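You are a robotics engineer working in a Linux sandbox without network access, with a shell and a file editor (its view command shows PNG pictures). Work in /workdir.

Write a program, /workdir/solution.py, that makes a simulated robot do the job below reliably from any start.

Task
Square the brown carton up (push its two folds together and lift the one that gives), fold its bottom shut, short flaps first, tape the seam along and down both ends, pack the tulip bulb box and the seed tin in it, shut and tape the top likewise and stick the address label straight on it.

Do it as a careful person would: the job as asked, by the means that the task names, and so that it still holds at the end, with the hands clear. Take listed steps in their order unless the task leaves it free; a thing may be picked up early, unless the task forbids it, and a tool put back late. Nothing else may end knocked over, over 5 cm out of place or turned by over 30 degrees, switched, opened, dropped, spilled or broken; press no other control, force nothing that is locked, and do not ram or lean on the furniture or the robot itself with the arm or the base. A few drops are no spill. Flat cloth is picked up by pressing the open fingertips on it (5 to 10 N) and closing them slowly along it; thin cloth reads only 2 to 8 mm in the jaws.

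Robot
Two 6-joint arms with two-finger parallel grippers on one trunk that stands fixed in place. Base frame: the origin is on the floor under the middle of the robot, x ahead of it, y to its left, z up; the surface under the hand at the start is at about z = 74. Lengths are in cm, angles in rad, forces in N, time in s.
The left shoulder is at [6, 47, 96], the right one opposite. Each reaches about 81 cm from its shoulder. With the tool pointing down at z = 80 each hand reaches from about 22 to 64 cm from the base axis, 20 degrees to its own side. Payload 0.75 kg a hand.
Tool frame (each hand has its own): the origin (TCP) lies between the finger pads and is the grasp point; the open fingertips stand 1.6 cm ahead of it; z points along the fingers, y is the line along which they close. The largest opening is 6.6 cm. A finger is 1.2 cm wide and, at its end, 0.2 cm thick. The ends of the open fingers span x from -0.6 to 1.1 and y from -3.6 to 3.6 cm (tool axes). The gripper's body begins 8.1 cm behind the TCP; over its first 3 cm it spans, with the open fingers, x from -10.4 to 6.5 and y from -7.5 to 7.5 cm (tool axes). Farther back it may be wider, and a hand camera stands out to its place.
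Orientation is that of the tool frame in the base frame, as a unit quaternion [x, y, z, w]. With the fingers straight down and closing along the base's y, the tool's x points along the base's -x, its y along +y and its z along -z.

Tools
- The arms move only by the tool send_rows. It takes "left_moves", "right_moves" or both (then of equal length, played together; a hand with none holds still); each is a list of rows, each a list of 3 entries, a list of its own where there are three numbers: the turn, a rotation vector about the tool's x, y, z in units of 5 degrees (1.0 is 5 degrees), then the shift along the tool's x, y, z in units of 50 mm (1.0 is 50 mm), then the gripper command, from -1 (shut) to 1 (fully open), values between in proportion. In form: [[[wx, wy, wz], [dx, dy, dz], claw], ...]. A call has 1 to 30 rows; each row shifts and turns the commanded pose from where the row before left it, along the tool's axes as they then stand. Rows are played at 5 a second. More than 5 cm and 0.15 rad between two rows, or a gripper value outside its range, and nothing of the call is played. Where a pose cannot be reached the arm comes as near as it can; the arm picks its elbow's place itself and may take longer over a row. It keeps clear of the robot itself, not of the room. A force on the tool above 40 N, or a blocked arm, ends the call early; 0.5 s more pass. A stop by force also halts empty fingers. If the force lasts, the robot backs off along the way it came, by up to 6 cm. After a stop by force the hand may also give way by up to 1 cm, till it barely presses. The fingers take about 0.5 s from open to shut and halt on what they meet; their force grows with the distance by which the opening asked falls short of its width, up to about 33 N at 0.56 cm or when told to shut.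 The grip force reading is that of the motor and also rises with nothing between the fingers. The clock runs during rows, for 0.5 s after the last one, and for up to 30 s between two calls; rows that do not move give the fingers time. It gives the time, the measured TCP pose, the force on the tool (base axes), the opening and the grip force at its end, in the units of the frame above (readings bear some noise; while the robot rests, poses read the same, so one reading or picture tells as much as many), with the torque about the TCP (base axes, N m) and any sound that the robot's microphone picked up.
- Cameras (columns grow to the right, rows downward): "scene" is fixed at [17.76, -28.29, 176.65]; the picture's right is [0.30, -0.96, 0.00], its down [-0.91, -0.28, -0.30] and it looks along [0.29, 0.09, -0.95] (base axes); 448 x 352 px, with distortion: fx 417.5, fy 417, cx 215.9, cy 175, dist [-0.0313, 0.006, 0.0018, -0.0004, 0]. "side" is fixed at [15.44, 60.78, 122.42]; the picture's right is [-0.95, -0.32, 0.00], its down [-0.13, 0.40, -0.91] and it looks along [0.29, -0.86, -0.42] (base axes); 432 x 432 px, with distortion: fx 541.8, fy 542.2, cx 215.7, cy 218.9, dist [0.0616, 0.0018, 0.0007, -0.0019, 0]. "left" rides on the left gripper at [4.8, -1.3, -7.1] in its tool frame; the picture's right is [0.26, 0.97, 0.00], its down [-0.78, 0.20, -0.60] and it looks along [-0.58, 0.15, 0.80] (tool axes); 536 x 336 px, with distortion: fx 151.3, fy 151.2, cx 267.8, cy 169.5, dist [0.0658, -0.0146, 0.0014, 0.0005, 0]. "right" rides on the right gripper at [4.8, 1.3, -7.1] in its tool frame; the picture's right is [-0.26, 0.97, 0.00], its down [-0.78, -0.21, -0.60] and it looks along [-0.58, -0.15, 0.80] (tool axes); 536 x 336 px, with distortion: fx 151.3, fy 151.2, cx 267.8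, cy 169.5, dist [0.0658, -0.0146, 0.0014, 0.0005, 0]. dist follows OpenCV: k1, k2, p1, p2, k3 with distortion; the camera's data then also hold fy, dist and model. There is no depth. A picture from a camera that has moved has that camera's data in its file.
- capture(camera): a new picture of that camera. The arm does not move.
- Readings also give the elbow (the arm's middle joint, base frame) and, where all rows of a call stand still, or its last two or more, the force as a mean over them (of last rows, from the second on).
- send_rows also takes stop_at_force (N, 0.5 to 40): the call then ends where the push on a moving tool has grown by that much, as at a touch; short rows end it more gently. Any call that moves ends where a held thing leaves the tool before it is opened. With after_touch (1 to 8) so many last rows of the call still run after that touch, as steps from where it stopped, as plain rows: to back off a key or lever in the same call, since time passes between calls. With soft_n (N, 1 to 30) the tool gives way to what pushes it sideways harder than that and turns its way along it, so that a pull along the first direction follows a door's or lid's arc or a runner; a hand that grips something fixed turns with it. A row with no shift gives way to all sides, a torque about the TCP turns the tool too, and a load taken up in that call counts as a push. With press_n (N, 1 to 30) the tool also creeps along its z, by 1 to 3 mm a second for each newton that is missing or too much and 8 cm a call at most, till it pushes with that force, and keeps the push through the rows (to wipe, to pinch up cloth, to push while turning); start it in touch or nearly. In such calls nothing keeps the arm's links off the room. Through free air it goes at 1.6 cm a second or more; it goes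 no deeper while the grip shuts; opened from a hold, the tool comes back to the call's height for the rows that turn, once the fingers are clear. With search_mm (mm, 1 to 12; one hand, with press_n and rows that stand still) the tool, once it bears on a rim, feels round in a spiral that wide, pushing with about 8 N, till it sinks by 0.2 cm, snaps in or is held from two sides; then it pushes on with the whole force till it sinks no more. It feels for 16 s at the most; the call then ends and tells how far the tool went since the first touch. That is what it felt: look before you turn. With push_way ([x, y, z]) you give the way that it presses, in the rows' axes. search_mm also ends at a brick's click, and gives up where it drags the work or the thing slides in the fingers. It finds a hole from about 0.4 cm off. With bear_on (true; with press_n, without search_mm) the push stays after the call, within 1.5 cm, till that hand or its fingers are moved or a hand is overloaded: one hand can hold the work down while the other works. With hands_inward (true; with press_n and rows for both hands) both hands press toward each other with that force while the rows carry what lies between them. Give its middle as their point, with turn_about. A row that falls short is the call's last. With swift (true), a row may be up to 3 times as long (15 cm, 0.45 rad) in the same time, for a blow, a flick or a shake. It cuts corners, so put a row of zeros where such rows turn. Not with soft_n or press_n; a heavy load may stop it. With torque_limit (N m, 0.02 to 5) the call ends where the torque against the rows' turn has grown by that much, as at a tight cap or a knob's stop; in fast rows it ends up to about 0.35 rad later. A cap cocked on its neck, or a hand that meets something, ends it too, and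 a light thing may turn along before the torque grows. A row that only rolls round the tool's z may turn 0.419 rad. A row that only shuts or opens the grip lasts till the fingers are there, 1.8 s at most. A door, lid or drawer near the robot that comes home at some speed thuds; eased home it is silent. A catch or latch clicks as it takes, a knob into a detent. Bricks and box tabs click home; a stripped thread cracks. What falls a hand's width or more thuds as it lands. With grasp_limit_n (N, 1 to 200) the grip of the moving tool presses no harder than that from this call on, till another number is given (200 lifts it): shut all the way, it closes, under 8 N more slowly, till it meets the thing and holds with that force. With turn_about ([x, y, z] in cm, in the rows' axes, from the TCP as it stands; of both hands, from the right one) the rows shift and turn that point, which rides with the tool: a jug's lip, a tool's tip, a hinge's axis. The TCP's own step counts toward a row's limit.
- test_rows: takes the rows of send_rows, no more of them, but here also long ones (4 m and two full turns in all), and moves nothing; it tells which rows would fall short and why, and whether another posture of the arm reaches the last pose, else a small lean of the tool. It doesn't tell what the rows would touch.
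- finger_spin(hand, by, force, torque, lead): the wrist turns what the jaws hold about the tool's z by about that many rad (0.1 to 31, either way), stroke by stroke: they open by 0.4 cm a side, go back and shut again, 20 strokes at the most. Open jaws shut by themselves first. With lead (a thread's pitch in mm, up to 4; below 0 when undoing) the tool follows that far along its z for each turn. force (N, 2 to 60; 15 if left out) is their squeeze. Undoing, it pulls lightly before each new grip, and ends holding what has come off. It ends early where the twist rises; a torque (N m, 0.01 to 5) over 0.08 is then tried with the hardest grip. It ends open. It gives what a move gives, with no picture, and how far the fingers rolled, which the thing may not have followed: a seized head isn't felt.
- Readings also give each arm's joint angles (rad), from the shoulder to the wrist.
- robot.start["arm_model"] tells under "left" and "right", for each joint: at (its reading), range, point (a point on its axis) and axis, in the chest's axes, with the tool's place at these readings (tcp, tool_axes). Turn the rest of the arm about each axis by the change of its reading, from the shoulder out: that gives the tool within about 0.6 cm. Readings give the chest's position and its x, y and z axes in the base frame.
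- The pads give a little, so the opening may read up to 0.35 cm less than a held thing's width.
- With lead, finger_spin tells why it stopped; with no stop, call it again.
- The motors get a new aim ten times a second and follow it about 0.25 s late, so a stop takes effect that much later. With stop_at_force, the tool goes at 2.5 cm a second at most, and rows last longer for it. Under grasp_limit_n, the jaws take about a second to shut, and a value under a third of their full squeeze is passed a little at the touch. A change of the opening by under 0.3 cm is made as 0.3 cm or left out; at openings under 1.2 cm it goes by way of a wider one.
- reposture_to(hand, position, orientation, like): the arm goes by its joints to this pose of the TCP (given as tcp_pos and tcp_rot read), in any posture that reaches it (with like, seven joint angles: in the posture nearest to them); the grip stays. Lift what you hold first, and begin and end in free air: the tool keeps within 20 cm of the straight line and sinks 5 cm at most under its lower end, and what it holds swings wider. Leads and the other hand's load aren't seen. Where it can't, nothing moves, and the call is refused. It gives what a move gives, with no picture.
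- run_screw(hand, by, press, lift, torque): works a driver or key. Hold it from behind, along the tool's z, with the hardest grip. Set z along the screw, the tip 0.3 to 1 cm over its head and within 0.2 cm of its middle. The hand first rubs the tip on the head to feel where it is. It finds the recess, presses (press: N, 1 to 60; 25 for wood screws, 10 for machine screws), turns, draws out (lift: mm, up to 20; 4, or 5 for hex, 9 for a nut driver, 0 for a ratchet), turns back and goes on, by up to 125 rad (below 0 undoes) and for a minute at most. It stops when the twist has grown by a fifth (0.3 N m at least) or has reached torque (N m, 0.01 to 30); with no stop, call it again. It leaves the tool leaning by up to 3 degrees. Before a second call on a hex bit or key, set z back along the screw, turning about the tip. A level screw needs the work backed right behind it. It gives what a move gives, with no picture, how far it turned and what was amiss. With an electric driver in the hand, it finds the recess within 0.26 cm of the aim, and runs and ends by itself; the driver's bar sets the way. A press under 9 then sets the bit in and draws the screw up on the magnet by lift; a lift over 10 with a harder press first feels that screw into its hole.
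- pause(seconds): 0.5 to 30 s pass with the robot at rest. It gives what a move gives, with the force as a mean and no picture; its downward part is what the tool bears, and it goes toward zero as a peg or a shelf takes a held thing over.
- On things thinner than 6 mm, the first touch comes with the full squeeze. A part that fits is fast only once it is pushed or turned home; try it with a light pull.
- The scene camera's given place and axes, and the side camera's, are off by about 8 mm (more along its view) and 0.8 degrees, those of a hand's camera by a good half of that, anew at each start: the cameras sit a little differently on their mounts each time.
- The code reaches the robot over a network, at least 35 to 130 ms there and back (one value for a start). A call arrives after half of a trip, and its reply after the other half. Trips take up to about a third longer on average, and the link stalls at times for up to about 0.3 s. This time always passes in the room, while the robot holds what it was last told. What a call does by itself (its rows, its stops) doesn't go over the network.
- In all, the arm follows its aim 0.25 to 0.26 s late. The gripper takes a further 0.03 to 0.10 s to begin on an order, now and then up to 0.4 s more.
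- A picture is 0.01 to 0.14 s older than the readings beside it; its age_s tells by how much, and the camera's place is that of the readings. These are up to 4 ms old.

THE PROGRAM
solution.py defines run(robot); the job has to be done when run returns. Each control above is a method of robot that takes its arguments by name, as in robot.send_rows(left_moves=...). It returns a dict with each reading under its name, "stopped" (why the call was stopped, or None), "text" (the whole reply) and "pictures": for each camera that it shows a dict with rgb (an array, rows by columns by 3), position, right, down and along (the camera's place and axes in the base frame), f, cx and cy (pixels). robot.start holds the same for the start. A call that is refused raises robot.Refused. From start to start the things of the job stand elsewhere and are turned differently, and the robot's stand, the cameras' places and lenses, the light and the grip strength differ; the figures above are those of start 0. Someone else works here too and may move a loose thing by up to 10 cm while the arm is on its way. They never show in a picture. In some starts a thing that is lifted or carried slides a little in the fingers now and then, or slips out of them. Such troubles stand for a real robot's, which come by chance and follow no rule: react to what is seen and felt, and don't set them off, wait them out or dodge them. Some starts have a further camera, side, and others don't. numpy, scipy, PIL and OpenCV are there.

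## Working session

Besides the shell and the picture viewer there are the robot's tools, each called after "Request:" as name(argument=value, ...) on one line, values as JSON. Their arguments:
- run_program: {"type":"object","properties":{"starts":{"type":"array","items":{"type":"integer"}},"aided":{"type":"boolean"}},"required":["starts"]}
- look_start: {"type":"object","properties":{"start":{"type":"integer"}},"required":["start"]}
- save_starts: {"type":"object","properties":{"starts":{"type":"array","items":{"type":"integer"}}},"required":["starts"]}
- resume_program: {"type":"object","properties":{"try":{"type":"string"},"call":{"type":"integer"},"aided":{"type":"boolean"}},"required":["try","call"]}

Start 0 reads:
t: 0.0
left_tcp_pos: [34.86, 5.17, 102.72]
left_tcp_rot: [0.003, 1.0, 0.007, -0.005]
left_ft_force: [-0.4, -0.3, 0.1]
left_moment: [0.0, -0.02, -0.01]
left_gripper_width: 6.59
left_finger_force: 0.1
left_joint angles: [0.967, 0.588, 0.0, 0.815, 0.0, 1.756, 0.962]
left_elbow: [18.29, 29.2, 117.7]
right_tcp_pos: [40.04, -36.91, 109.01]
right_tcp_rot: [0.0, 1.0, -0.003, -0.007]
right_ft_force: [-0.1, 0.4, -0.2]
right_moment: [-0.03, -0.03, 0.01]
right_gripper_width: 6.59
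right_finger_force: 0.1
right_joint angles: [0.29, 0.0, 0.0, 1.47, -0.002, 1.686, 0.288]
right_elbow: [11.7, -45.31, 125.99]
chest position: [-0.0, -0.01, 95.99]
chest axes: [[1.0, -0.0002, 0.0], [0.0002, 1.0, 0.0], [0.0, 0.0, 1.0]]
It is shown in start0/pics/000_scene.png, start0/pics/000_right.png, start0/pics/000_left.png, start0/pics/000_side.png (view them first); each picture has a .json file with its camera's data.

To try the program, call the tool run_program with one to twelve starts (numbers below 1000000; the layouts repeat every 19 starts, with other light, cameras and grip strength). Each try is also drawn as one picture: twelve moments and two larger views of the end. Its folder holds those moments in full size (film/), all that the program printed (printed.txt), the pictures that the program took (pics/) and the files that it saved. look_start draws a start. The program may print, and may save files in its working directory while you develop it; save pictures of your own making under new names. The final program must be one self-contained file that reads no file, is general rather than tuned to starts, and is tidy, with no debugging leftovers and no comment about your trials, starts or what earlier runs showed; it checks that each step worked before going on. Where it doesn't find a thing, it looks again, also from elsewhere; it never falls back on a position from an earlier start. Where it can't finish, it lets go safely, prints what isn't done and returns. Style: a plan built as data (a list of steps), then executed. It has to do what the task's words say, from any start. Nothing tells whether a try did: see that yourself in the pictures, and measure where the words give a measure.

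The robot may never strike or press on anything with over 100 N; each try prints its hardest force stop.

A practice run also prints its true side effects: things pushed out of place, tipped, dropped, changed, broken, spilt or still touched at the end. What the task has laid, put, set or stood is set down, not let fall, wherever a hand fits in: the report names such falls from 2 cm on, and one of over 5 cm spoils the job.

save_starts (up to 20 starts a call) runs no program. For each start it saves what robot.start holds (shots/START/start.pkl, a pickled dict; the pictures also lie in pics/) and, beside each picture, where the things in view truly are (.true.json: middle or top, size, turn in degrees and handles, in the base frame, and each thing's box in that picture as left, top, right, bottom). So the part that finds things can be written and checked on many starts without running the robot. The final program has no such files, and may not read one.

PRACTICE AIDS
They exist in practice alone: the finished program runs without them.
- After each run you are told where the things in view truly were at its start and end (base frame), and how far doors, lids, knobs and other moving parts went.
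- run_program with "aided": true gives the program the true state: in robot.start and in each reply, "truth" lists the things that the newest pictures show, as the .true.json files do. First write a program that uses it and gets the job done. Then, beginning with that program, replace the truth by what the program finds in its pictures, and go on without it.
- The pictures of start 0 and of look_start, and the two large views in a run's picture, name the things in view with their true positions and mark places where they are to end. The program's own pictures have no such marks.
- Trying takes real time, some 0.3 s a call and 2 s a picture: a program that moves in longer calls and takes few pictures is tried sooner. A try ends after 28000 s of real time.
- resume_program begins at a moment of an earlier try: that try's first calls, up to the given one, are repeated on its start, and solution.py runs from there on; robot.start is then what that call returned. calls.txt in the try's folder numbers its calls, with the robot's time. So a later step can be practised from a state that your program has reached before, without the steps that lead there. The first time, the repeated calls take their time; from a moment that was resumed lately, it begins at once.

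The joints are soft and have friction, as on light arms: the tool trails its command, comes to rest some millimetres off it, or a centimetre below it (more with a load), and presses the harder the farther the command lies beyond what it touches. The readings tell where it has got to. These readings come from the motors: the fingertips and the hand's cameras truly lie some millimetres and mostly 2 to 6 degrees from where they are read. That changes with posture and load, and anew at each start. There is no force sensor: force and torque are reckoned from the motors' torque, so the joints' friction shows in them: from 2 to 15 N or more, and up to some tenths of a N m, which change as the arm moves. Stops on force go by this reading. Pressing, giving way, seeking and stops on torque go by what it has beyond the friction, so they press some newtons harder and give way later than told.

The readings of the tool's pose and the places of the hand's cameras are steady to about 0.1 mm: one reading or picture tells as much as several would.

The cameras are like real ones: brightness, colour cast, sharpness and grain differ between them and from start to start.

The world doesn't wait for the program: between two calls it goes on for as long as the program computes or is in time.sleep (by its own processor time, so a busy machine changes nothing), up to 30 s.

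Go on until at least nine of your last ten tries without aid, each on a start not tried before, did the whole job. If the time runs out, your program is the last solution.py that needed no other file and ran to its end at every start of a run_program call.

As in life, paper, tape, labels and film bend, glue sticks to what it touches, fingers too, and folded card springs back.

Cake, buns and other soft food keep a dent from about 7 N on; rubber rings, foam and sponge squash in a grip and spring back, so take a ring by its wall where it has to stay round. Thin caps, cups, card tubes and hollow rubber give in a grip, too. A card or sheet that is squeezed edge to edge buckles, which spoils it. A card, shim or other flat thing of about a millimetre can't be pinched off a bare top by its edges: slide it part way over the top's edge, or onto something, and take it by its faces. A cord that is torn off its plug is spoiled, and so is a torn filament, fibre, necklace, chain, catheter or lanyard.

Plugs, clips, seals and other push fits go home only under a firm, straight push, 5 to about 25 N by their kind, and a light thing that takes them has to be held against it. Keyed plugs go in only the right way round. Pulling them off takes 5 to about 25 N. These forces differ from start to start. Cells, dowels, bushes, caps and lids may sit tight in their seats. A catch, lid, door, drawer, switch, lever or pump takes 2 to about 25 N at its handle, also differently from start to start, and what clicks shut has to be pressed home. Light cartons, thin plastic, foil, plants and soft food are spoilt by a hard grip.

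```bash
cd /workdir; ls -laR . | head -50; cat start0/pics/*.json; nproc; free -g; python3 -V
```

```text
.:
total 16
drwxr-xr-x  4 agent agent 4096 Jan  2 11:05 .
drwxr-xr-x 22 root  root  4096 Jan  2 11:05 ..
drwxr-xr-x  2 agent agent 4096 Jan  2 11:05 pics
drwxr-xr-x  3 agent agent 4096 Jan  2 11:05 start0

./pics:
total 8
drwxr-xr-x 2 agent agent 4096 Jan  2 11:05 .
drwxr-xr-x 4 agent agent 4096 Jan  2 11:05 ..

./start0:
total 12
drwxr-xr-x 3 agent agent 4096 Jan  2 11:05 .
drwxr-xr-x 4 agent agent 4096 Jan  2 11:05 ..
drwxr-xr-x 2 agent agent 4096 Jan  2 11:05 pics

./start0/pics:
total 1088
drwxr-xr-x 2 agent agent   4096 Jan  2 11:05 .
drwxr-xr-x 3 agent agent   4096 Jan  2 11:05 ..
-rw-r--r-- 1 agent agent    272 Jan  1  1970 000_left.json
-rw-r--r-- 1 agent agent 237152 Jan  1  1970 000_left.png
-rw-r--r-- 1 agent agent    277 Jan  1  1970 000_right.json
-rw-r--r-- 1 agent agent 283452 Jan  1  1970 000_right.png
-rw-r--r-- 1 agent agent    274 Jan  1  1970 000_scene.json
-rw-r--r-- 1 agent agent 241835 Jan  1  1970 000_scene.png
-rw-r--r-- 1 agent agent    273 Jan  1  1970 000_side.json
-rw-r--r-- 1 agent agent 316692 Jan  1  1970 000_side.png
{"position": [30.13, 3.67, 109.96], "right": [-0.2494, 0.9682, 0.0174], "down": [0.782, 0.1908, 0.5934], "along": [0.5712, 0.1616, -0.8048], "f": 151.3, "cx": 267.8, "cy": 169.5, "fy": 151.2, "dist": [0.0658, -0.0146, 0.0014, 0.0005, 0], "model": "radial", "age_s": 0.112}{"position": [35.32, -35.66, 116.17], "right": [0.2562, 0.9666, -0.0082], "down": [0.7828, -0.2024, 0.5885], "along": [0.5672, -0.1572, -0.8085], "f": 151.3, "cx": 267.8, "cy": 169.5, "fy": 151.2, "dist": [0.0658, -0.0146, 0.0014, 0.0005, 0], "model": "radial", "age_s": 0.097}{"position": [17.76, -28.29, 176.65], "right": [0.296, -0.9552, 0.0], "down": [-0.9108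, -0.2822, -0.3013], "along": [0.2878, 0.0892, -0.9535], "f": 417.5, "cx": 215.9, "cy": 175.0, "fy": 417.0, "dist": [-0.0313, 0.006, 0.0018, -0.0004, 0], "model": "radial", "age_s": 0.103}{"position": [15.44, 60.78, 122.42], "right": [-0.9475, -0.3197, 0.0], "down": [-0.1342, 0.3977, -0.9076], "along": [0.2902, -0.86, -0.4197], "f": 541.8, "cx": 215.7, "cy": 218.9, "fy": 542.2, "dist": [0.0616, 0.0018, 0.0007, -0.0019, 0], "model": "radial", "age_s": 0.087}2
               total        used        free      shared  buff/cache   available
Mem:               3           0           3           0           0           3
Swap:              0           0           0
Python 3.13.15
```

View /workdir/start0/pics/000_scene.png

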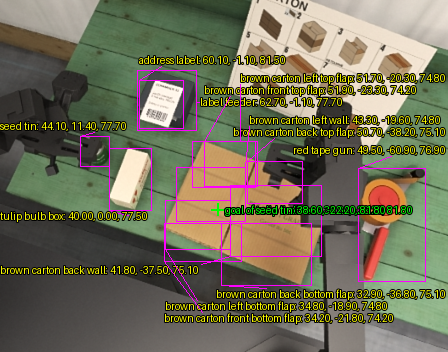

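View /workdir/start0/pics/000_side.png

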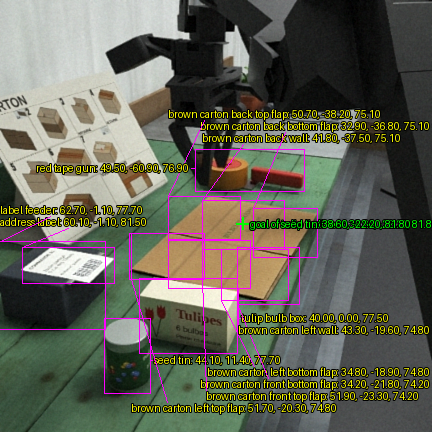

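View /workdir/start0/pics/000_left.png

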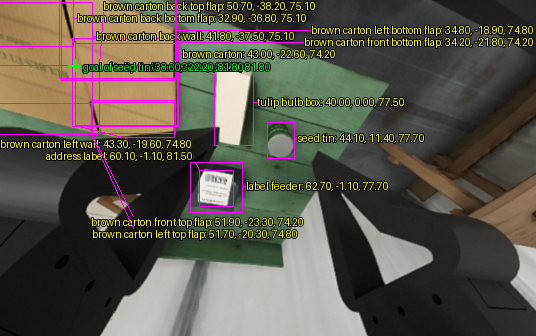

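View /workdir/start0/pics/000_right.png

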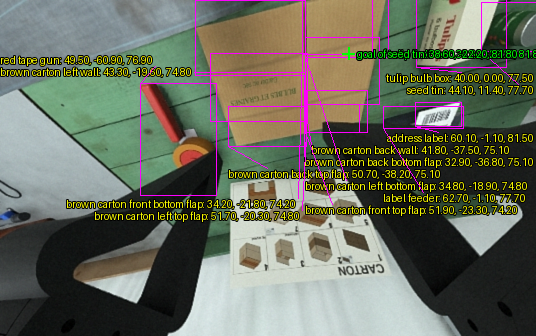

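Request:
save_starts(starts=[0,1,2,3,4,5,6,7,8,9,10,11,12,13,14,15,16,17,18])

```text
shots/0: start.pkl, pics/000_scene.true.json, pics/000_right.true.json, pics/000_left.true.json, pics/000_side.true.json
shots/1: start.pkl, pics/000_scene.true.json, pics/000_right.true.json, pics/000_left.true.json, pics/000_side.true.json
shots/2: start.pkl, pics/000_scene.true.json, pics/000_right.true.json, pics/000_left.true.json, pics/000_side.true.json
shots/3: start.pkl, pics/000_scene.true.json, pics/000_right.true.json, pics/000_left.true.json, pics/000_side.true.json
shots/4: start.pkl, pics/000_scene.true.json, pics/000_right.true.json, pics/000_left.true.json, pics/000_side.true.json
shots/5: start.pkl, pics/000_scene.true.json, pics/000_right.true.json, pics/000_left.true.json, pics/000_side.true.json
shots/6: start.pkl, pics/000_scene.true.json, pics/000_right.true.json, pics/000_left.true.json, pics/000_side.true.json
shots/7: start.pkl, pics/000_scene.true.json, pics/000_right.true.json, pics/000_left.true.json, pics/000_side.true.json
shots/8: start.pkl, pics/000_scene.true.json, pics/000_right.true.json, pics/000_left.true.json, pics/000_side.true.json
shots/9: start.pkl, pics/000_scene.true.json, pics/000_right.true.json, pics/000_left.true.json, pics/000_side.true.json
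shots/10: start.pkl, pics/000_scene.true.json, pics/000_right.true.json, pics/000_left.true.json, pics/000_side.true.json
shots/11: start.pkl, pics/000_scene.true.json, pics/000_right.true.json, pics/000_left.true.json, pics/000_side.true.json
shots/12: start.pkl, pics/000_scene.true.json, pics/000_right.true.json, pics/000_left.true.json, pics/000_side.true.json
shots/13: start.pkl, pics/000_scene.true.json, pics/000_right.true.json, pics/000_left.true.json, pics/000_side.true.json
shots/14: start.pkl, pics/000_scene.true.json, pics/000_right.true.json, pics/000_left.true.json, pics/000_side.true.json
shots/15: start.pkl, pics/000_scene.true.json, pics/000_right.true.json, pics/000_left.true.json, pics/000_side.true.json
shots/16: start.pkl, pics/000_scene.true.json, pics/000_right.true.json, pics/000_left.true.json, pics/000_side.true.json
shots/17: start.pkl, pics/000_scene.true.json, pics/000_right.true.json, pics/000_left.true.json, pics/000_side.true.json
shots/18: start.pkl, pics/000_scene.true.json, pics/000_right.true.json, pics/000_left.true.json, pics/000_side.true.json
```

```bash
cd /workdir; ls -la shots/0 shots/0/pics; cat shots/0/pics/000_scene.true.json; echo; python3 -c "
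import pickle
d=pickle.load(open('shots/0/start.pkl','rb'))
for k,v in d.items():
    if k=='pictures':
        for c,p in v.items(): print(c,{a:(b if a!='rgb' else b.shape) for a,b in p.items()})
    else: print(k,repr(v))
"; pip list 2>/dev/null
```

```text
shots/0:
total 2084
drwxr-xr-x  3 agent agent    4096 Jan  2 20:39 .
drwxr-xr-x 21 agent agent    4096 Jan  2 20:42 ..
drwxr-xr-x  2 agent agent    4096 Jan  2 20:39 pics
-rw-r--r--  1 agent agent 2119021 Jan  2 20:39 start.pkl

shots/0/pics:
total 1052
drwxr-xr-x 2 agent agent   4096 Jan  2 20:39 .
drwxr-xr-x 3 agent agent   4096 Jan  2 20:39 ..
-rw-r--r-- 1 agent agent    272 Jan  1  1970 000_left.json
-rw-r--r-- 1 agent agent 220148 Jan  1  1970 000_left.png
-rw-r--r-- 1 agent agent   3010 Jan  1  1970 000_left.true.json
-rw-r--r-- 1 agent agent    277 Jan  1  1970 000_right.json
-rw-r--r-- 1 agent agent 276287 Jan  1  1970 000_right.png
-rw-r--r-- 1 agent agent   3015 Jan  1  1970 000_right.true.json
-rw-r--r-- 1 agent agent    274 Jan  1  1970 000_scene.json
-rw-r--r-- 1 agent agent 224803 Jan  1  1970 000_scene.png
-rw-r--r-- 1 agent agent   3025 Jan  1  1970 000_scene.true.json
-rw-r--r-- 1 agent agent    273 Jan  1  1970 000_side.json
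-rw-r--r-- 1 agent agent 308684 Jan  1  1970 000_side.png
-rw-r--r-- 1 agent agent   3026 Jan  1  1970 000_side.true.json
{"time_s": 0.0, "things": [{"name": "brown carton", "centre": [43.0, -22.6, 74.2], "size": [21.0, 10.1, 0.4], "yaw": -95.0, "tilt": 0, "foot_top_z": [74.0, 74.3]}, {"name": "tulip bulb box", "centre": [40.0, 0.0, 77.5], "size": [13.0, 5.2, 7.0], "yaw": 1.0, "tilt": 0, "foot_top_z": [74.0, 81.0], "box": [109, 148, 151, 210]}, {"name": "brown carton inside", "top": [38.6, -22.2, 81.8], "size": [19.8, 13.8], "yaw": -95.0}, {"name": "seed tin", "centre": [44.1, 11.4, 77.7], "size": [5.5, 5.5, 7.5], "yaw": -57.0, "tilt": 0, "foot_top_z": [74.0, 81.5], "box": [80, 136, 109, 166]}, {"name": "address label", "centre": [60.1, -1.1, 81.5], "size": [7.6, 11.4, 0.0], "yaw": -90.0, "tilt": 0, "foot_top_z": [81.4, 81.6], "box": [139, 80, 183, 128]}, {"name": "brown carton back wall", "centre": [41.8, -37.5, 75.1], "moves": "turns", "axis": [-1.0, 0.08, 0.0], "pivot": [40.9, -48.0, 74.9], "now": 178.0, "shut_open": [90.0, 0.0], "box": [230, 185, 321, 256]}, {"name": "brown carton back bottom flap", "centre": [32.9, -36.8, 75.1], "handles": [[29.7, -39.9, 75.1]], "moves": "turns", "axis": [-0.08, -1.0, 0.0], "pivot": [36.8, -37.1, 75.1], "now": 0.0, "shut_open": [90.0, 0.0], "box": [221, 223, 311, 285]}, {"name": "brown carton back top flap", "centre": [50.7, -38.2, 75.1], "handles": [[53.6, -38.5, 75.1]], "moves": "turns", "axis": [0.08, 1.0, 0.0], "pivot": [46.8, -37.9, 75.1], "now": 0.0, "shut_open": [90.0, 0.0], "box": [247, 161, 302, 203]}, {"name": "brown carton left bottom flap", "centre": [34.8, -18.9, 74.8], "handles": [[31.6, -21.0, 74.9]], "moves": "turns", "axis": [-0.08, -1.0, 0.03], "pivot": [38.6, -19.2, 74.8], "now": 0.0, "shut_open": [90.0, 0.0], "box":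 [165, 200, 230, 249]}, {"name": "label feeder", "centre": [62.7, -1.1, 77.7], "size": [12.0, 11.8, 7.5], "yaw": -90.0, "tilt": 0, "foot_top_z": [74.0, 81.5], "box": [137, 70, 196, 130]}, {"name": "brown carton front bottom flap", "centre": [34.2, -21.8, 74.2], "handles": [[31.5, -18.2, 74.2]], "moves": "turns", "axis": [0.08, 1.0, 0.0], "pivot": [38.0, -22.2, 74.2], "now": 0.0, "shut_open": [90.0, 0.0], "box": [164, 223, 241, 261]}, {"name": "brown carton left wall", "centre": [43.3, -19.6, 74.8], "moves": "turns", "axis": [-1.0, 0.08, 0.0], "pivot": [42.7, -27.0, 74.9], "now": 2.0, "shut_open": [90.0, 0.0], "box": [176, 167, 245, 221]}, {"name": "brown carton front top flap", "centre": [51.9, -23.3, 74.2], "handles": [[54.8, -23.5, 74.2]], "moves": "turns", "axis": [-0.08, -1.0, 0.0], "pivot": [48.1, -23.0, 74.2], "now": 0.0, "shut_open": [90.0, 0.0], "box": [204, 141, 257, 186]}, {"name": "brown carton left top flap", "centre": [51.7, -20.3, 74.8], "handles": [[54.7, -20.5, 74.8]], "moves": "turns", "axis": [0.08, 1.0, -0.03], "pivot": [47.9, -19.9, 74.8], "now": 0.0, "shut_open": [90.0, 0.0], "box": [192, 141, 255, 187]}, {"name": "red tape gun", "centre": [49.5, -60.9, 76.9], "size": [30.7, 12.5, 5.8], "yaw": -7.0, "tilt": 0, "foot_top_z": [74.0, 79.8], "handles": [[40.0, -61.4, 76.9]], "box": [358, 168, 425, 281]}]}
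stopped None
text 't: 0.0\nleft_tcp_pos: [34.86, 5.17, 102.72]\nleft_tcp_rot: [0.003, 1.0, 0.007, -0.005]\nleft_ft_force: [-0.4, -0.3, 0.1]\nleft_moment: [0.0, -0.02, -0.01]\nleft_gripper_width: 6.59\nleft_finger_force: 0.1\nleft_joint angles: [0.967, 0.588, 0.0, 0.815, 0.0, 1.756, 0.962]\nleft_elbow: [18.29, 29.2, 117.7]\nright_tcp_pos: [40.04, -36.91, 109.01]\nright_tcp_rot: [0.0, 1.0, -0.003, -0.007]\nright_ft_force: [-0.1, 0.4, -0.2]\nright_moment: [-0.03, -0.03, 0.01]\nright_gripper_width: 6.59\nright_finger_force: 0.1\nright_joint angles: [0.29, 0.0, 0.0, 1.47, -0.002, 1.686, 0.288]\nright_elbow: [11.7, -45.31, 125.99]\nchest position: [-0.0, -0.01, 95.99]\nchest axes: [[1.0, -0.0002, 0.0], [0.0002, 1.0, 0.0], [0.0, 0.0, 1.0]]'
t 0.0
left_tcp_pos [34.86, 5.17, 102.72]
left_tcp_rot [0.003, 1.0, 0.007, -0.005]
left_ft_force [-0.4, -0.3, 0.1]
left_moment [0.0, -0.02, -0.01]
left_gripper_width 6.59
left_finger_force 0.1
left_joint angles [0.967, 0.588, 0.0, 0.815, 0.0, 1.756, 0.962]
left_elbow [18.29, 29.2, 117.7]
right_tcp_pos [40.04, -36.91, 109.01]
right_tcp_rot [0.0, 1.0, -0.003, -0.007]
right_ft_force [-0.1, 0.4, -0.2]
right_moment [-0.03, -0.03, 0.01]
right_gripper_width 6.59
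right_finger_force 0.1
right_joint angles [0.29, 0.0, 0.0, 1.47, -0.002, 1.686, 0.288]
right_elbow [11.7, -45.31, 125.99]
chest position [-0.0, -0.01, 95.99]
chest axes [[1.0, -0.0002, 0.0], [0.0002, 1.0, 0.0], [0.0, 0.0, 1.0]]
scene {'position': array([ 17.76, -28.29, 176.65]), 'right': array([ 0.296 , -0.9552,  0.    ]), 'down': array([-0.9108, -0.2822, -0.3013]), 'along': array([ 0.2878,  0.0892, -0.9535]), 'f': 417.5, 'cx': 215.9, 'cy': 175.0, 'fy': 417.0, 'dist': array([-0.0313,  0.006 ,  0.0018, -0.0004,  0.    ]), 'model': 'radial', 'age_s': 0.103, 'rgb': (352, 448, 3)}
right {'position': array([ 35.32, -35.66, 116.17]), 'right': array([ 0.2562,  0.9666, -0.0082]), 'down': array([ 0.7828, -0.2024,  0.5885]), 'along': array([ 0.5672, -0.1572, -0.8085]), 'f': 151.3, 'cx': 267.8, 'cy': 169.5, 'fy': 151.2, 'dist': array([ 0.0658, -0.0146,  0.0014,  0.0005,  0.    ]), 'model': 'radial', 'age_s': 0.097, 'rgb': (336, 536, 3)}
left {'position': array([ 30.13,   3.67, 109.96]), 'right': array([-0.2494,  0.9682,  0.0174]), 'down': array([0.782 , 0.1908, 0.5934]), 'along': array([ 0.5712,  0.1616, -0.8048]), 'f': 151.3, 'cx': 267.8, 'cy': 169.5, 'fy': 151.2, 'dist': array([ 0.0658, -0.0146,  0.0014,  0.0005,  0.    ]), 'model': 'radial', 'age_s': 0.112, 'rgb': (336, 536, 3)}
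side {'position': array([ 15.44,  60.78, 122.42]), 'right': array([-0.9475, -0.3197,  0.    ]), 'down': array([-0.1342,  0.3977, -0.9076]), 'along': array([ 0.2902, -0.86  , -0.4197]), 'f': 541.8, 'cx': 215.7, 'cy': 218.9, 'fy': 542.2, 'dist': array([ 0.0616,  0.0018,  0.0007, -0.0019,  0.    ]), 'model': 'radial', 'age_s': 0.087, 'rgb': (432, 432, 3)}
arm_model {'left': {'at': [0.96726, 0.58748, 0.0, 0.81559, 0.00035, 1.75632, 0.96098], 'range': [[-3.05433, 3.05433], [-1.81514, 1.22173], [0.0, 0.0], [0.03491, 3.10669], [-3.05433, 3.05433], [-1.8326, 2.19911], [-3.05433, 3.05433]], 'point': [[6.0, 47.0, -4.81], [6.0, 47.0, 0.0], [6.0, 47.0, 0.0], [18.25, 29.23, 21.67], [29.45, 12.99, 25.0], [35.04, 4.88, 26.67], [34.93, 5.03, 16.2]], 'axis': [[0.0, 0.0, -1.0], [0.8233, 0.5676, 0.0], [0.0, 0.0, 0.0], [0.8233, 0.5676, 0.0], [-0.5597, 0.8118, -0.1668], [0.8233, 0.5676, -0.0004], [0.0105, -0.0146, 0.9998]], 'slides': [False, False, False, False, False, False, False], 'tcp': [34.84, 5.17, 6.7], 'tool_axes': [[-0.9999, 0.0054, 0.0098], [0.0056, 0.9999, 0.0145], [-0.0097, 0.0146, -0.9998]]}, 'right': {'at': [0.28972, 0.0007, 0.0, 1.47027, -0.00227, 1.68616, 0.28763], 'range': [[-3.05433, 3.05433], [-1.81514, 1.22173], [0.0, 0.0], [0.03491, 3.10669], [-3.05433, 3.05433], [-1.8326, 2.19911], [-3.05433, 3.05433]], 'point': [[6.0, -47.0, -4.8], [6.0, -47.0, 0.0], [6.0, -47.0, 0.0], [11.73, -45.29, 30.0], [30.8, -39.61, 31.99], [40.33, -36.77, 32.99], [40.19, -36.84, 22.51]], 'axis': [[0.0, 0.0, 1.0], [-0.2856, 0.9583, 0.0], [0.0, 0.0, 0.0], [-0.2856, 0.9583, 0.0], [0.9536, 0.2842, 0.0997], [-0.2854, 0.9584, -0.0022], [-0.0141, -0.0066, -0.9999]], 'slides': [False, False, False, False, False, False, False], 'tcp': [40.06, -36.9, 13.02], 'tool_axes': [[-0.9999, -0.001, 0.0134], [-0.0011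, 1.0, -0.0065], [-0.0134, -0.0065, -0.9999]]}}
```

```bash
cd /workdir; mkdir -p v; cat > tools_m.py <<'E'
import cv2,numpy as np,sys
def montage(files,out,cols=3,scale=1.0,labels=None):
    ims=[cv2.imread(f) if isinstance(f,str) else f for f in files]
    ims=[cv2.resize(i,None,fx=scale,fy=scale,interpolation=cv2.INTER_CUBIC if scale>1 else cv2.INTER_AREA) for i in ims]
    h=max(i.shape[0] for i in ims);w=max(i.shape[1] for i in ims)
    rows=(len(ims)+cols-1)//cols
    M=np.zeros((rows*h,cols*w,3),np.uint8)
    for k,i in enumerate(ims):
        r,c=divmod(k,cols);M[r*h:r*h+i.shape[0],c*w:c*w+i.shape[1]]=i
        t=labels[k] if labels else (files[k].split('/')[-1][:-4] if isinstance(files[k],str) else '')
        cv2.putText(M,str(t),(c*w+3,r*h+14),0,0.5,(0,255,255),1)
    cv2.imwrite(out,M)
if __name__=='__main__':
    montage(sys.argv[4:],sys.argv[1],int(sys.argv[2]),float(sys.argv[3]))
E
python3 - <<'E'
from tools_m import *
montage([f'shots/{i}/pics/000_scene.png' for i in range(12)],'v/a.png',4,1,list(range(12)))
montage([f'shots/{i}/pics/000_scene.png' for i in range(12,19)],'v/b.png',4,1,list(range(12,19)))
montage(['shots/0/pics/000_scene.png','shots/0/pics/000_side.png'],'v/c.png',2,2.2)
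E
python3 - <<'E'
import json,pickle
for i in range(19):
    T={}
    for c in ['scene','side','left','right']:
        try:
            for t in json.load(open(f'/workdir/shots/{i}/pics/000_{c}.true.json'))['things']: T[t['name']]=t
        except Exception as e: pass
    d=pickle.load(open(f'/workdir/shots/{i}/start.pkl','rb'))
    print('==',i,list(d['pictures']),d['pictures']['scene']['position'],d['pictures']['scene']['rgb'].shape,d['pictures'].get('side',{}).get('position'))
    for n,t in T.items():
        if 'size' in t: print('  ',n,t.get('centre',t.get('top')),t['size'],t['yaw'],t.get('handles',''))
E
```

```text
== 0 ['scene', 'right', 'left', 'side'] [ 17.76 -28.29 176.65] (352, 448, 3) [ 15.44  60.78 122.42]
   brown carton [43.0, -22.6, 74.2] [21.0, 10.1, 0.4] -95.0 
   tulip bulb box [40.0, 0.0, 77.5] [13.0, 5.2, 7.0] 1.0 
   brown carton inside [38.6, -22.2, 81.8] [19.8, 13.8] -95.0 
   seed tin [44.1, 11.4, 77.7] [5.5, 5.5, 7.5] -57.0 
   address label [60.1, -1.1, 81.5] [7.6, 11.4, 0.0] -90.0 
   label feeder [62.7, -1.1, 77.7] [12.0, 11.8, 7.5] -90.0 
   red tape gun [49.5, -60.9, 76.9] [30.7, 12.5, 5.8] -7.0 [[40.0, -61.4, 76.9]]
== 1 ['scene', 'right', 'left', 'side'] [ 10.92   6.46 196.87] (352, 448, 3) [  3.62 -90.66 114.23]
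   tulip bulb box [40.5, -3.3, 77.5] [13.0, 5.2, 7.0] -2.0 
   brown carton inside [40.5, -22.0, 81.8] [19.8, 13.8] -90.0 
   seed tin [47.4, 8.4, 77.7] [5.5, 5.5, 7.5] -31.0 
   address label [59.0, 1.5, 81.5] [7.6, 11.4, 0.0] -90.0 
   red tape gun [48.9, -60.1, 76.9] [30.7, 12.5, 5.8] 10.0 [[40.0, -63.4, 76.9]]
== 2 ['scene', 'right', 'left', 'side'] [ -2.04 -20.62 206.96] (352, 448, 3) [ 5.0000e-02 -8.6880e+01  1.2129e+02]
   brown carton [38.5, -20.2, 74.2] [21.0, 10.1, 0.4] -79.0 
   tulip bulb box [35.2, -0.4, 77.5] [13.0, 5.2, 7.0] 172.0 
   brown carton inside [34.1, -21.0, 81.8] [19.8, 13.8] -79.0 
   seed tin [40.1, 13.6, 77.7] [5.5, 5.5, 7.5] 23.0 
   address label [47.0, 0.7, 81.5] [7.6, 11.4, 0.0] -97.0 
   label feeder [49.6, 0.4, 77.7] [12.0, 11.8, 7.5] -97.0 
== 3 ['scene', 'right', 'left', 'side'] [  6.   -45.88 211.5 ] (352, 448, 3) [ 18.7  -94.68 129.08]
   tulip bulb box [36.4, 3.7, 77.5] [13.0, 5.2, 7.0] 53.0 
   brown carton inside [44.4, -15.0, 81.8] [19.8, 13.8] -101.0 
   seed tin [31.9, 22.2, 77.7] [5.5, 5.5, 7.5] -168.0 
   address label [52.2, 4.2, 81.5] [7.6, 11.4, 0.0] -99.0 
   label feeder [54.7, 3.8, 77.7] [12.0, 11.8, 7.5] -99.0 
== 4 ['scene', 'right', 'left', 'side'] [ 11.59  15.49 213.11] (352, 448, 3) [ 18.94 -91.41 110.53]
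   brown carton [36.9, -9.4, 74.2] [21.0, 10.1, 0.4] -96.0 
   tulip bulb box [34.3, 11.4, 77.5] [13.0, 5.2, 7.0] -30.0 
   brown carton inside [32.4, -8.9, 81.8] [19.8, 13.8] -96.0 
   seed tin [30.4, 23.0, 77.7] [5.5, 5.5, 7.5] 141.0 
   address label [55.1, 17.2, 81.5] [7.6, 11.4, 0.0] -88.0 
   label feeder [57.7, 17.3, 77.7] [12.0, 11.8, 7.5] -88.0 
== 5 ['scene', 'right', 'left', 'side'] [ 20.64 -17.84 181.87] (352, 448, 3) [-18.65  47.64 121.15]
   brown carton [38.9, -20.7, 74.2] [21.0, 10.1, 0.4] -83.0 
   tulip bulb box [37.7, 1.1, 77.5] [13.0, 5.2, 7.0] -22.0 
   brown carton inside [34.5, -21.3, 81.8] [19.8, 13.8] -83.0 
   seed tin [34.9, 12.7, 77.7] [5.5, 5.5, 7.5] 31.0 
   address label [59.1, 3.6, 81.5] [7.6, 11.4, 0.0] -65.0 
   label feeder [61.5, 4.7, 77.7] [12.0, 11.8, 7.5] -65.0 
   red tape gun [42.5, -56.2, 76.9] [30.7, 12.5, 5.8] 11.0 [[33.7, -59.8, 76.9]]
== 6 ['scene', 'right', 'left', 'side'] [ 21.37 -12.43 176.48] (352, 448, 3) [ 18.    65.01 116.45]
   brown carton [36.5, -21.0, 74.2] [21.0, 10.1, 0.4] -82.0 
   tulip bulb box [28.7, 4.3, 77.5] [13.0, 5.2, 7.0] -4.0 
   brown carton inside [32.1, -21.6, 81.8] [19.8, 13.8] -82.0 
   seed tin [24.1, 14.9, 77.7] [5.5, 5.5, 7.5] 22.0 
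   address label [47.0, 12.0, 81.5] [7.6, 11.4, 0.0] -66.0 
   label feeder [49.3, 13.1, 77.7] [12.0, 11.8, 7.5] -66.0 
   red tape gun [37.9, -54.7, 76.9] [30.7, 12.5, 5.8] -5.0 [[28.4, -55.6, 76.9]]
== 7 ['scene', 'right', 'left', 'side'] [ 21.16  16.07 170.35] (352, 448, 3) [  1.27  95.68 137.77]
   brown carton [35.8, -10.6, 74.2] [21.0, 10.1, 0.4] -88.0 
   tulip bulb box [29.3, 10.2, 77.5] [13.0, 5.2, 7.0] 1.0 
   brown carton inside [31.4, -10.8, 81.8] [19.8, 13.8] -88.0 
   seed tin [27.2, 18.5, 77.7] [5.5, 5.5, 7.5] -98.0 
   address label [48.2, 11.4, 81.5] [7.6, 11.4, 0.0] -112.0 
   label feeder [50.6, 10.4, 77.7] [12.0, 11.8, 7.5] -112.0 
   leaflet [71.6, -12.0, 87.3] [42.0, 19.3, 26.5] -90.0 
== 8 ['scene', 'right', 'left', 'side'] [ 44.32 -13.05 216.14] (352, 448, 3) [  0.69 -90.68 120.53]
   brown carton [38.8, -20.0, 74.2] [21.0, 10.1, 0.4] -81.0 
   tulip bulb box [27.4, 3.6, 77.5] [13.0, 5.2, 7.0] -33.0 
   brown carton inside [34.4, -20.7, 81.8] [19.8, 13.8] -81.0 
   seed tin [31.5, 17.3, 77.7] [5.5, 5.5, 7.5] -39.0 
   address label [48.3, 6.1, 81.5] [7.6, 11.4, 0.0] -85.0 
   label feeder [50.9, 6.3, 77.7] [12.0, 11.8, 7.5] -85.0 
== 9 ['scene', 'right', 'left', 'side'] [  0.95  11.43 206.08] (352, 448, 3) [  7.55 -85.04 109.37]
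   brown carton [37.6, -13.2, 74.2] [21.0, 10.1, 0.4] -85.0 
   tulip bulb box [34.9, 6.6, 77.5] [13.0, 5.2, 7.0] 53.0 
   brown carton inside [33.2, -13.6, 81.8] [19.8, 13.8] -85.0 
   seed tin [35.6, 21.8, 77.7] [5.5, 5.5, 7.5] -147.0 
   address label [51.4, 12.9, 81.5] [7.6, 11.4, 0.0] -100.0 
   label feeder [53.9, 12.5, 77.7] [12.0, 11.8, 7.5] -100.0 
== 10 ['scene', 'right', 'left', 'side'] [  2.93 -19.12 176.77] (352, 448, 3) [  3.79  72.8  118.61]
   brown carton [30.9, -13.8, 74.2] [21.0, 10.1, 0.4] -74.0 
   tulip bulb box [30.0, 10.5, 77.5] [13.0, 5.2, 7.0] 23.0 
   brown carton inside [26.6, -15.1, 81.8] [19.8, 13.8] -74.0 
   seed tin [35.3, 21.9, 77.7] [5.5, 5.5, 7.5] -112.0 
   address label [49.9, 14.2, 81.5] [7.6, 11.4, 0.0] -83.0 
   label feeder [52.5, 14.5, 77.7] [12.0, 11.8, 7.5] -83.0 
== 11 ['scene', 'right', 'left', 'side'] [ -8.32  -0.6  191.24] (352, 448, 3) [ 12.98 -94.51 135.91]
   tulip bulb box [38.7, -7.2, 77.5] [13.0, 5.2, 7.0] -97.0 
   brown carton inside [30.5, -27.0, 81.8] [19.8, 13.8] -90.0 
   seed tin [28.4, -9.9, 77.7] [5.5, 5.5, 7.5] 46.0 
   address label [49.0, -3.5, 81.5] [7.6, 11.4, 0.0] -90.0 
   red tape gun [38.9, -65.1, 76.9] [30.7, 12.5, 5.8] 10.0 [[30.0, -68.4, 76.9]]
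== 12 ['scene', 'right', 'left', 'side'] [ 16.88 -10.78 182.97] (352, 448, 3) [  6.11 -90.32 125.  ]
   brown carton [45.9, -5.9, 74.2] [21.0, 10.1, 0.4] -100.0 
   tulip bulb box [26.7, 6.6, 77.5] [13.0, 5.2, 7.0] -68.0 
   brown carton inside [41.6, -5.1, 81.8] [19.8, 13.8] -100.0 
   seed tin [24.9, 21.4, 77.7] [5.5, 5.5, 7.5] -17.0 
   address label [45.7, 14.2, 81.5] [7.6, 11.4, 0.0] -67.0 
   label feeder [48.0, 15.3, 77.7] [12.0, 11.8, 7.5] -67.0 
== 13 ['scene', 'right', 'left', 'side'] [-14.36   4.18 206.91] (352, 448, 3) [  15.39 -100.64  120.24]
   brown carton [30.0, -22.0, 74.2] [21.0, 10.1, 0.4] -90.0 
   tulip bulb box [24.3, -0.1, 77.5] [13.0, 5.2, 7.0] -107.0 
   brown carton inside [25.5, -22.0, 81.8] [19.8, 13.8] -90.0 
   seed tin [35.9, 10.0, 77.7] [5.5, 5.5, 7.5] -171.0 
   address label [44.0, 1.5, 81.5] [7.6, 11.4, 0.0] -90.0 
   label feeder [46.6, 1.5, 77.7] [12.0, 11.8, 7.5] -90.0 
== 14 ['scene', 'right', 'left', 'side'] [ 22.1    0.38 175.1 ] (352, 448, 3) [  0.99 -98.06 112.88]
   brown carton [37.4, -27.1, 74.2] [21.0, 10.1, 0.4] -61.0 
   tulip bulb box [37.4, -5.9, 77.5] [13.0, 5.2, 7.0] 174.0 
   brown carton inside [33.4, -29.3, 81.8] [19.8, 13.8] -61.0 
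   seed tin [35.1, 8.0, 77.7] [5.5, 5.5, 7.5] -84.0 
   address label [53.0, -3.2, 81.5] [7.6, 11.4, 0.0] -120.0 
   label feeder [55.2, -4.5, 77.7] [12.0, 11.8, 7.5] -120.0 
== 15 ['scene', 'right', 'left', 'side'] [ 16.17   4.04 177.92] (352, 448, 3) [  5.39  67.33 118.71]
   brown carton [41.8, -11.2, 74.2] [21.0, 10.1, 0.4] -109.0 
   tulip bulb box [43.5, 11.7, 77.5] [13.0, 5.2, 7.0] 92.0 
   brown carton inside [37.6, -9.8, 81.8] [19.8, 13.8] -109.0 
   seed tin [30.1, 19.5, 77.7] [5.5, 5.5, 7.5] -98.0 
   address label [59.4, 8.2, 81.5] [7.6, 11.4, 0.0] -101.0 
   label feeder [61.9, 7.7, 77.7] [12.0, 11.8, 7.5] -101.0 
== 16 ['scene', 'right', 'left', 'side'] [ 26.84  13.84 177.44] (352, 448, 3) [-15.01  51.46 120.68]
   brown carton [45.0, -17.0, 74.2] [21.0, 10.1, 0.4] -90.0 
   tulip bulb box [45.8, 0.5, 77.5] [13.0, 5.2, 7.0] 90.0 
   brown carton inside [40.5, -17.0, 81.8] [19.8, 13.8] -90.0 
   seed tin [51.2, 18.5, 77.7] [5.5, 5.5, 7.5] 121.0 
   address label [59.0, 6.5, 81.5] [7.6, 11.4, 0.0] -90.0 
   label feeder [61.6, 6.5, 77.7] [12.0, 11.8, 7.5] -90.0 
   red tape gun [48.9, -55.1, 76.9] [30.7, 12.5, 5.8] 10.0 [[40.0, -58.4, 76.9]]
== 17 ['scene', 'right', 'left', 'side'] [  2.98   9.81 173.87] (352, 448, 3) [ 16.81 -86.84 125.95]
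   brown carton [30.2, -12.2, 74.2] [21.0, 10.1, 0.4] -66.0 
   tulip bulb box [31.0, 6.0, 77.5] [13.0, 5.2, 7.0] 15.0 
   brown carton inside [26.1, -14.0, 81.8] [19.8, 13.8] -66.0 
   seed tin [22.3, 15.3, 77.7] [5.5, 5.5, 7.5] -105.0 
   address label [36.1, 19.0, 81.5] [7.6, 11.4, 0.0] -54.0 
   label feeder [38.2, 20.5, 77.7] [12.0, 11.8, 7.5] -54.0 
== 18 ['scene', 'right', 'left', 'side'] [ 14.62  -0.73 177.91] (352, 448, 3) [ 28.13 -89.52 119.33]
   tulip bulb box [32.2, 11.3, 77.5] [13.0, 5.2, 7.0] 59.0 
   brown carton inside [41.2, -13.7, 81.8] [19.8, 13.8] -91.0 
   seed tin [40.0, 24.0, 77.7] [5.5, 5.5, 7.5] -132.0 
   address label [56.7, 6.3, 81.5] [7.6, 11.4, 0.0] -70.0 
   red tape gun [47.0, -48.3, 76.9] [30.7, 12.5, 5.8] 10.0 [[38.1, -51.6, 76.9]]
   label feeder [59.2, 7.2, 77.7] [12.0, 11.8, 7.5] -70.0 
```

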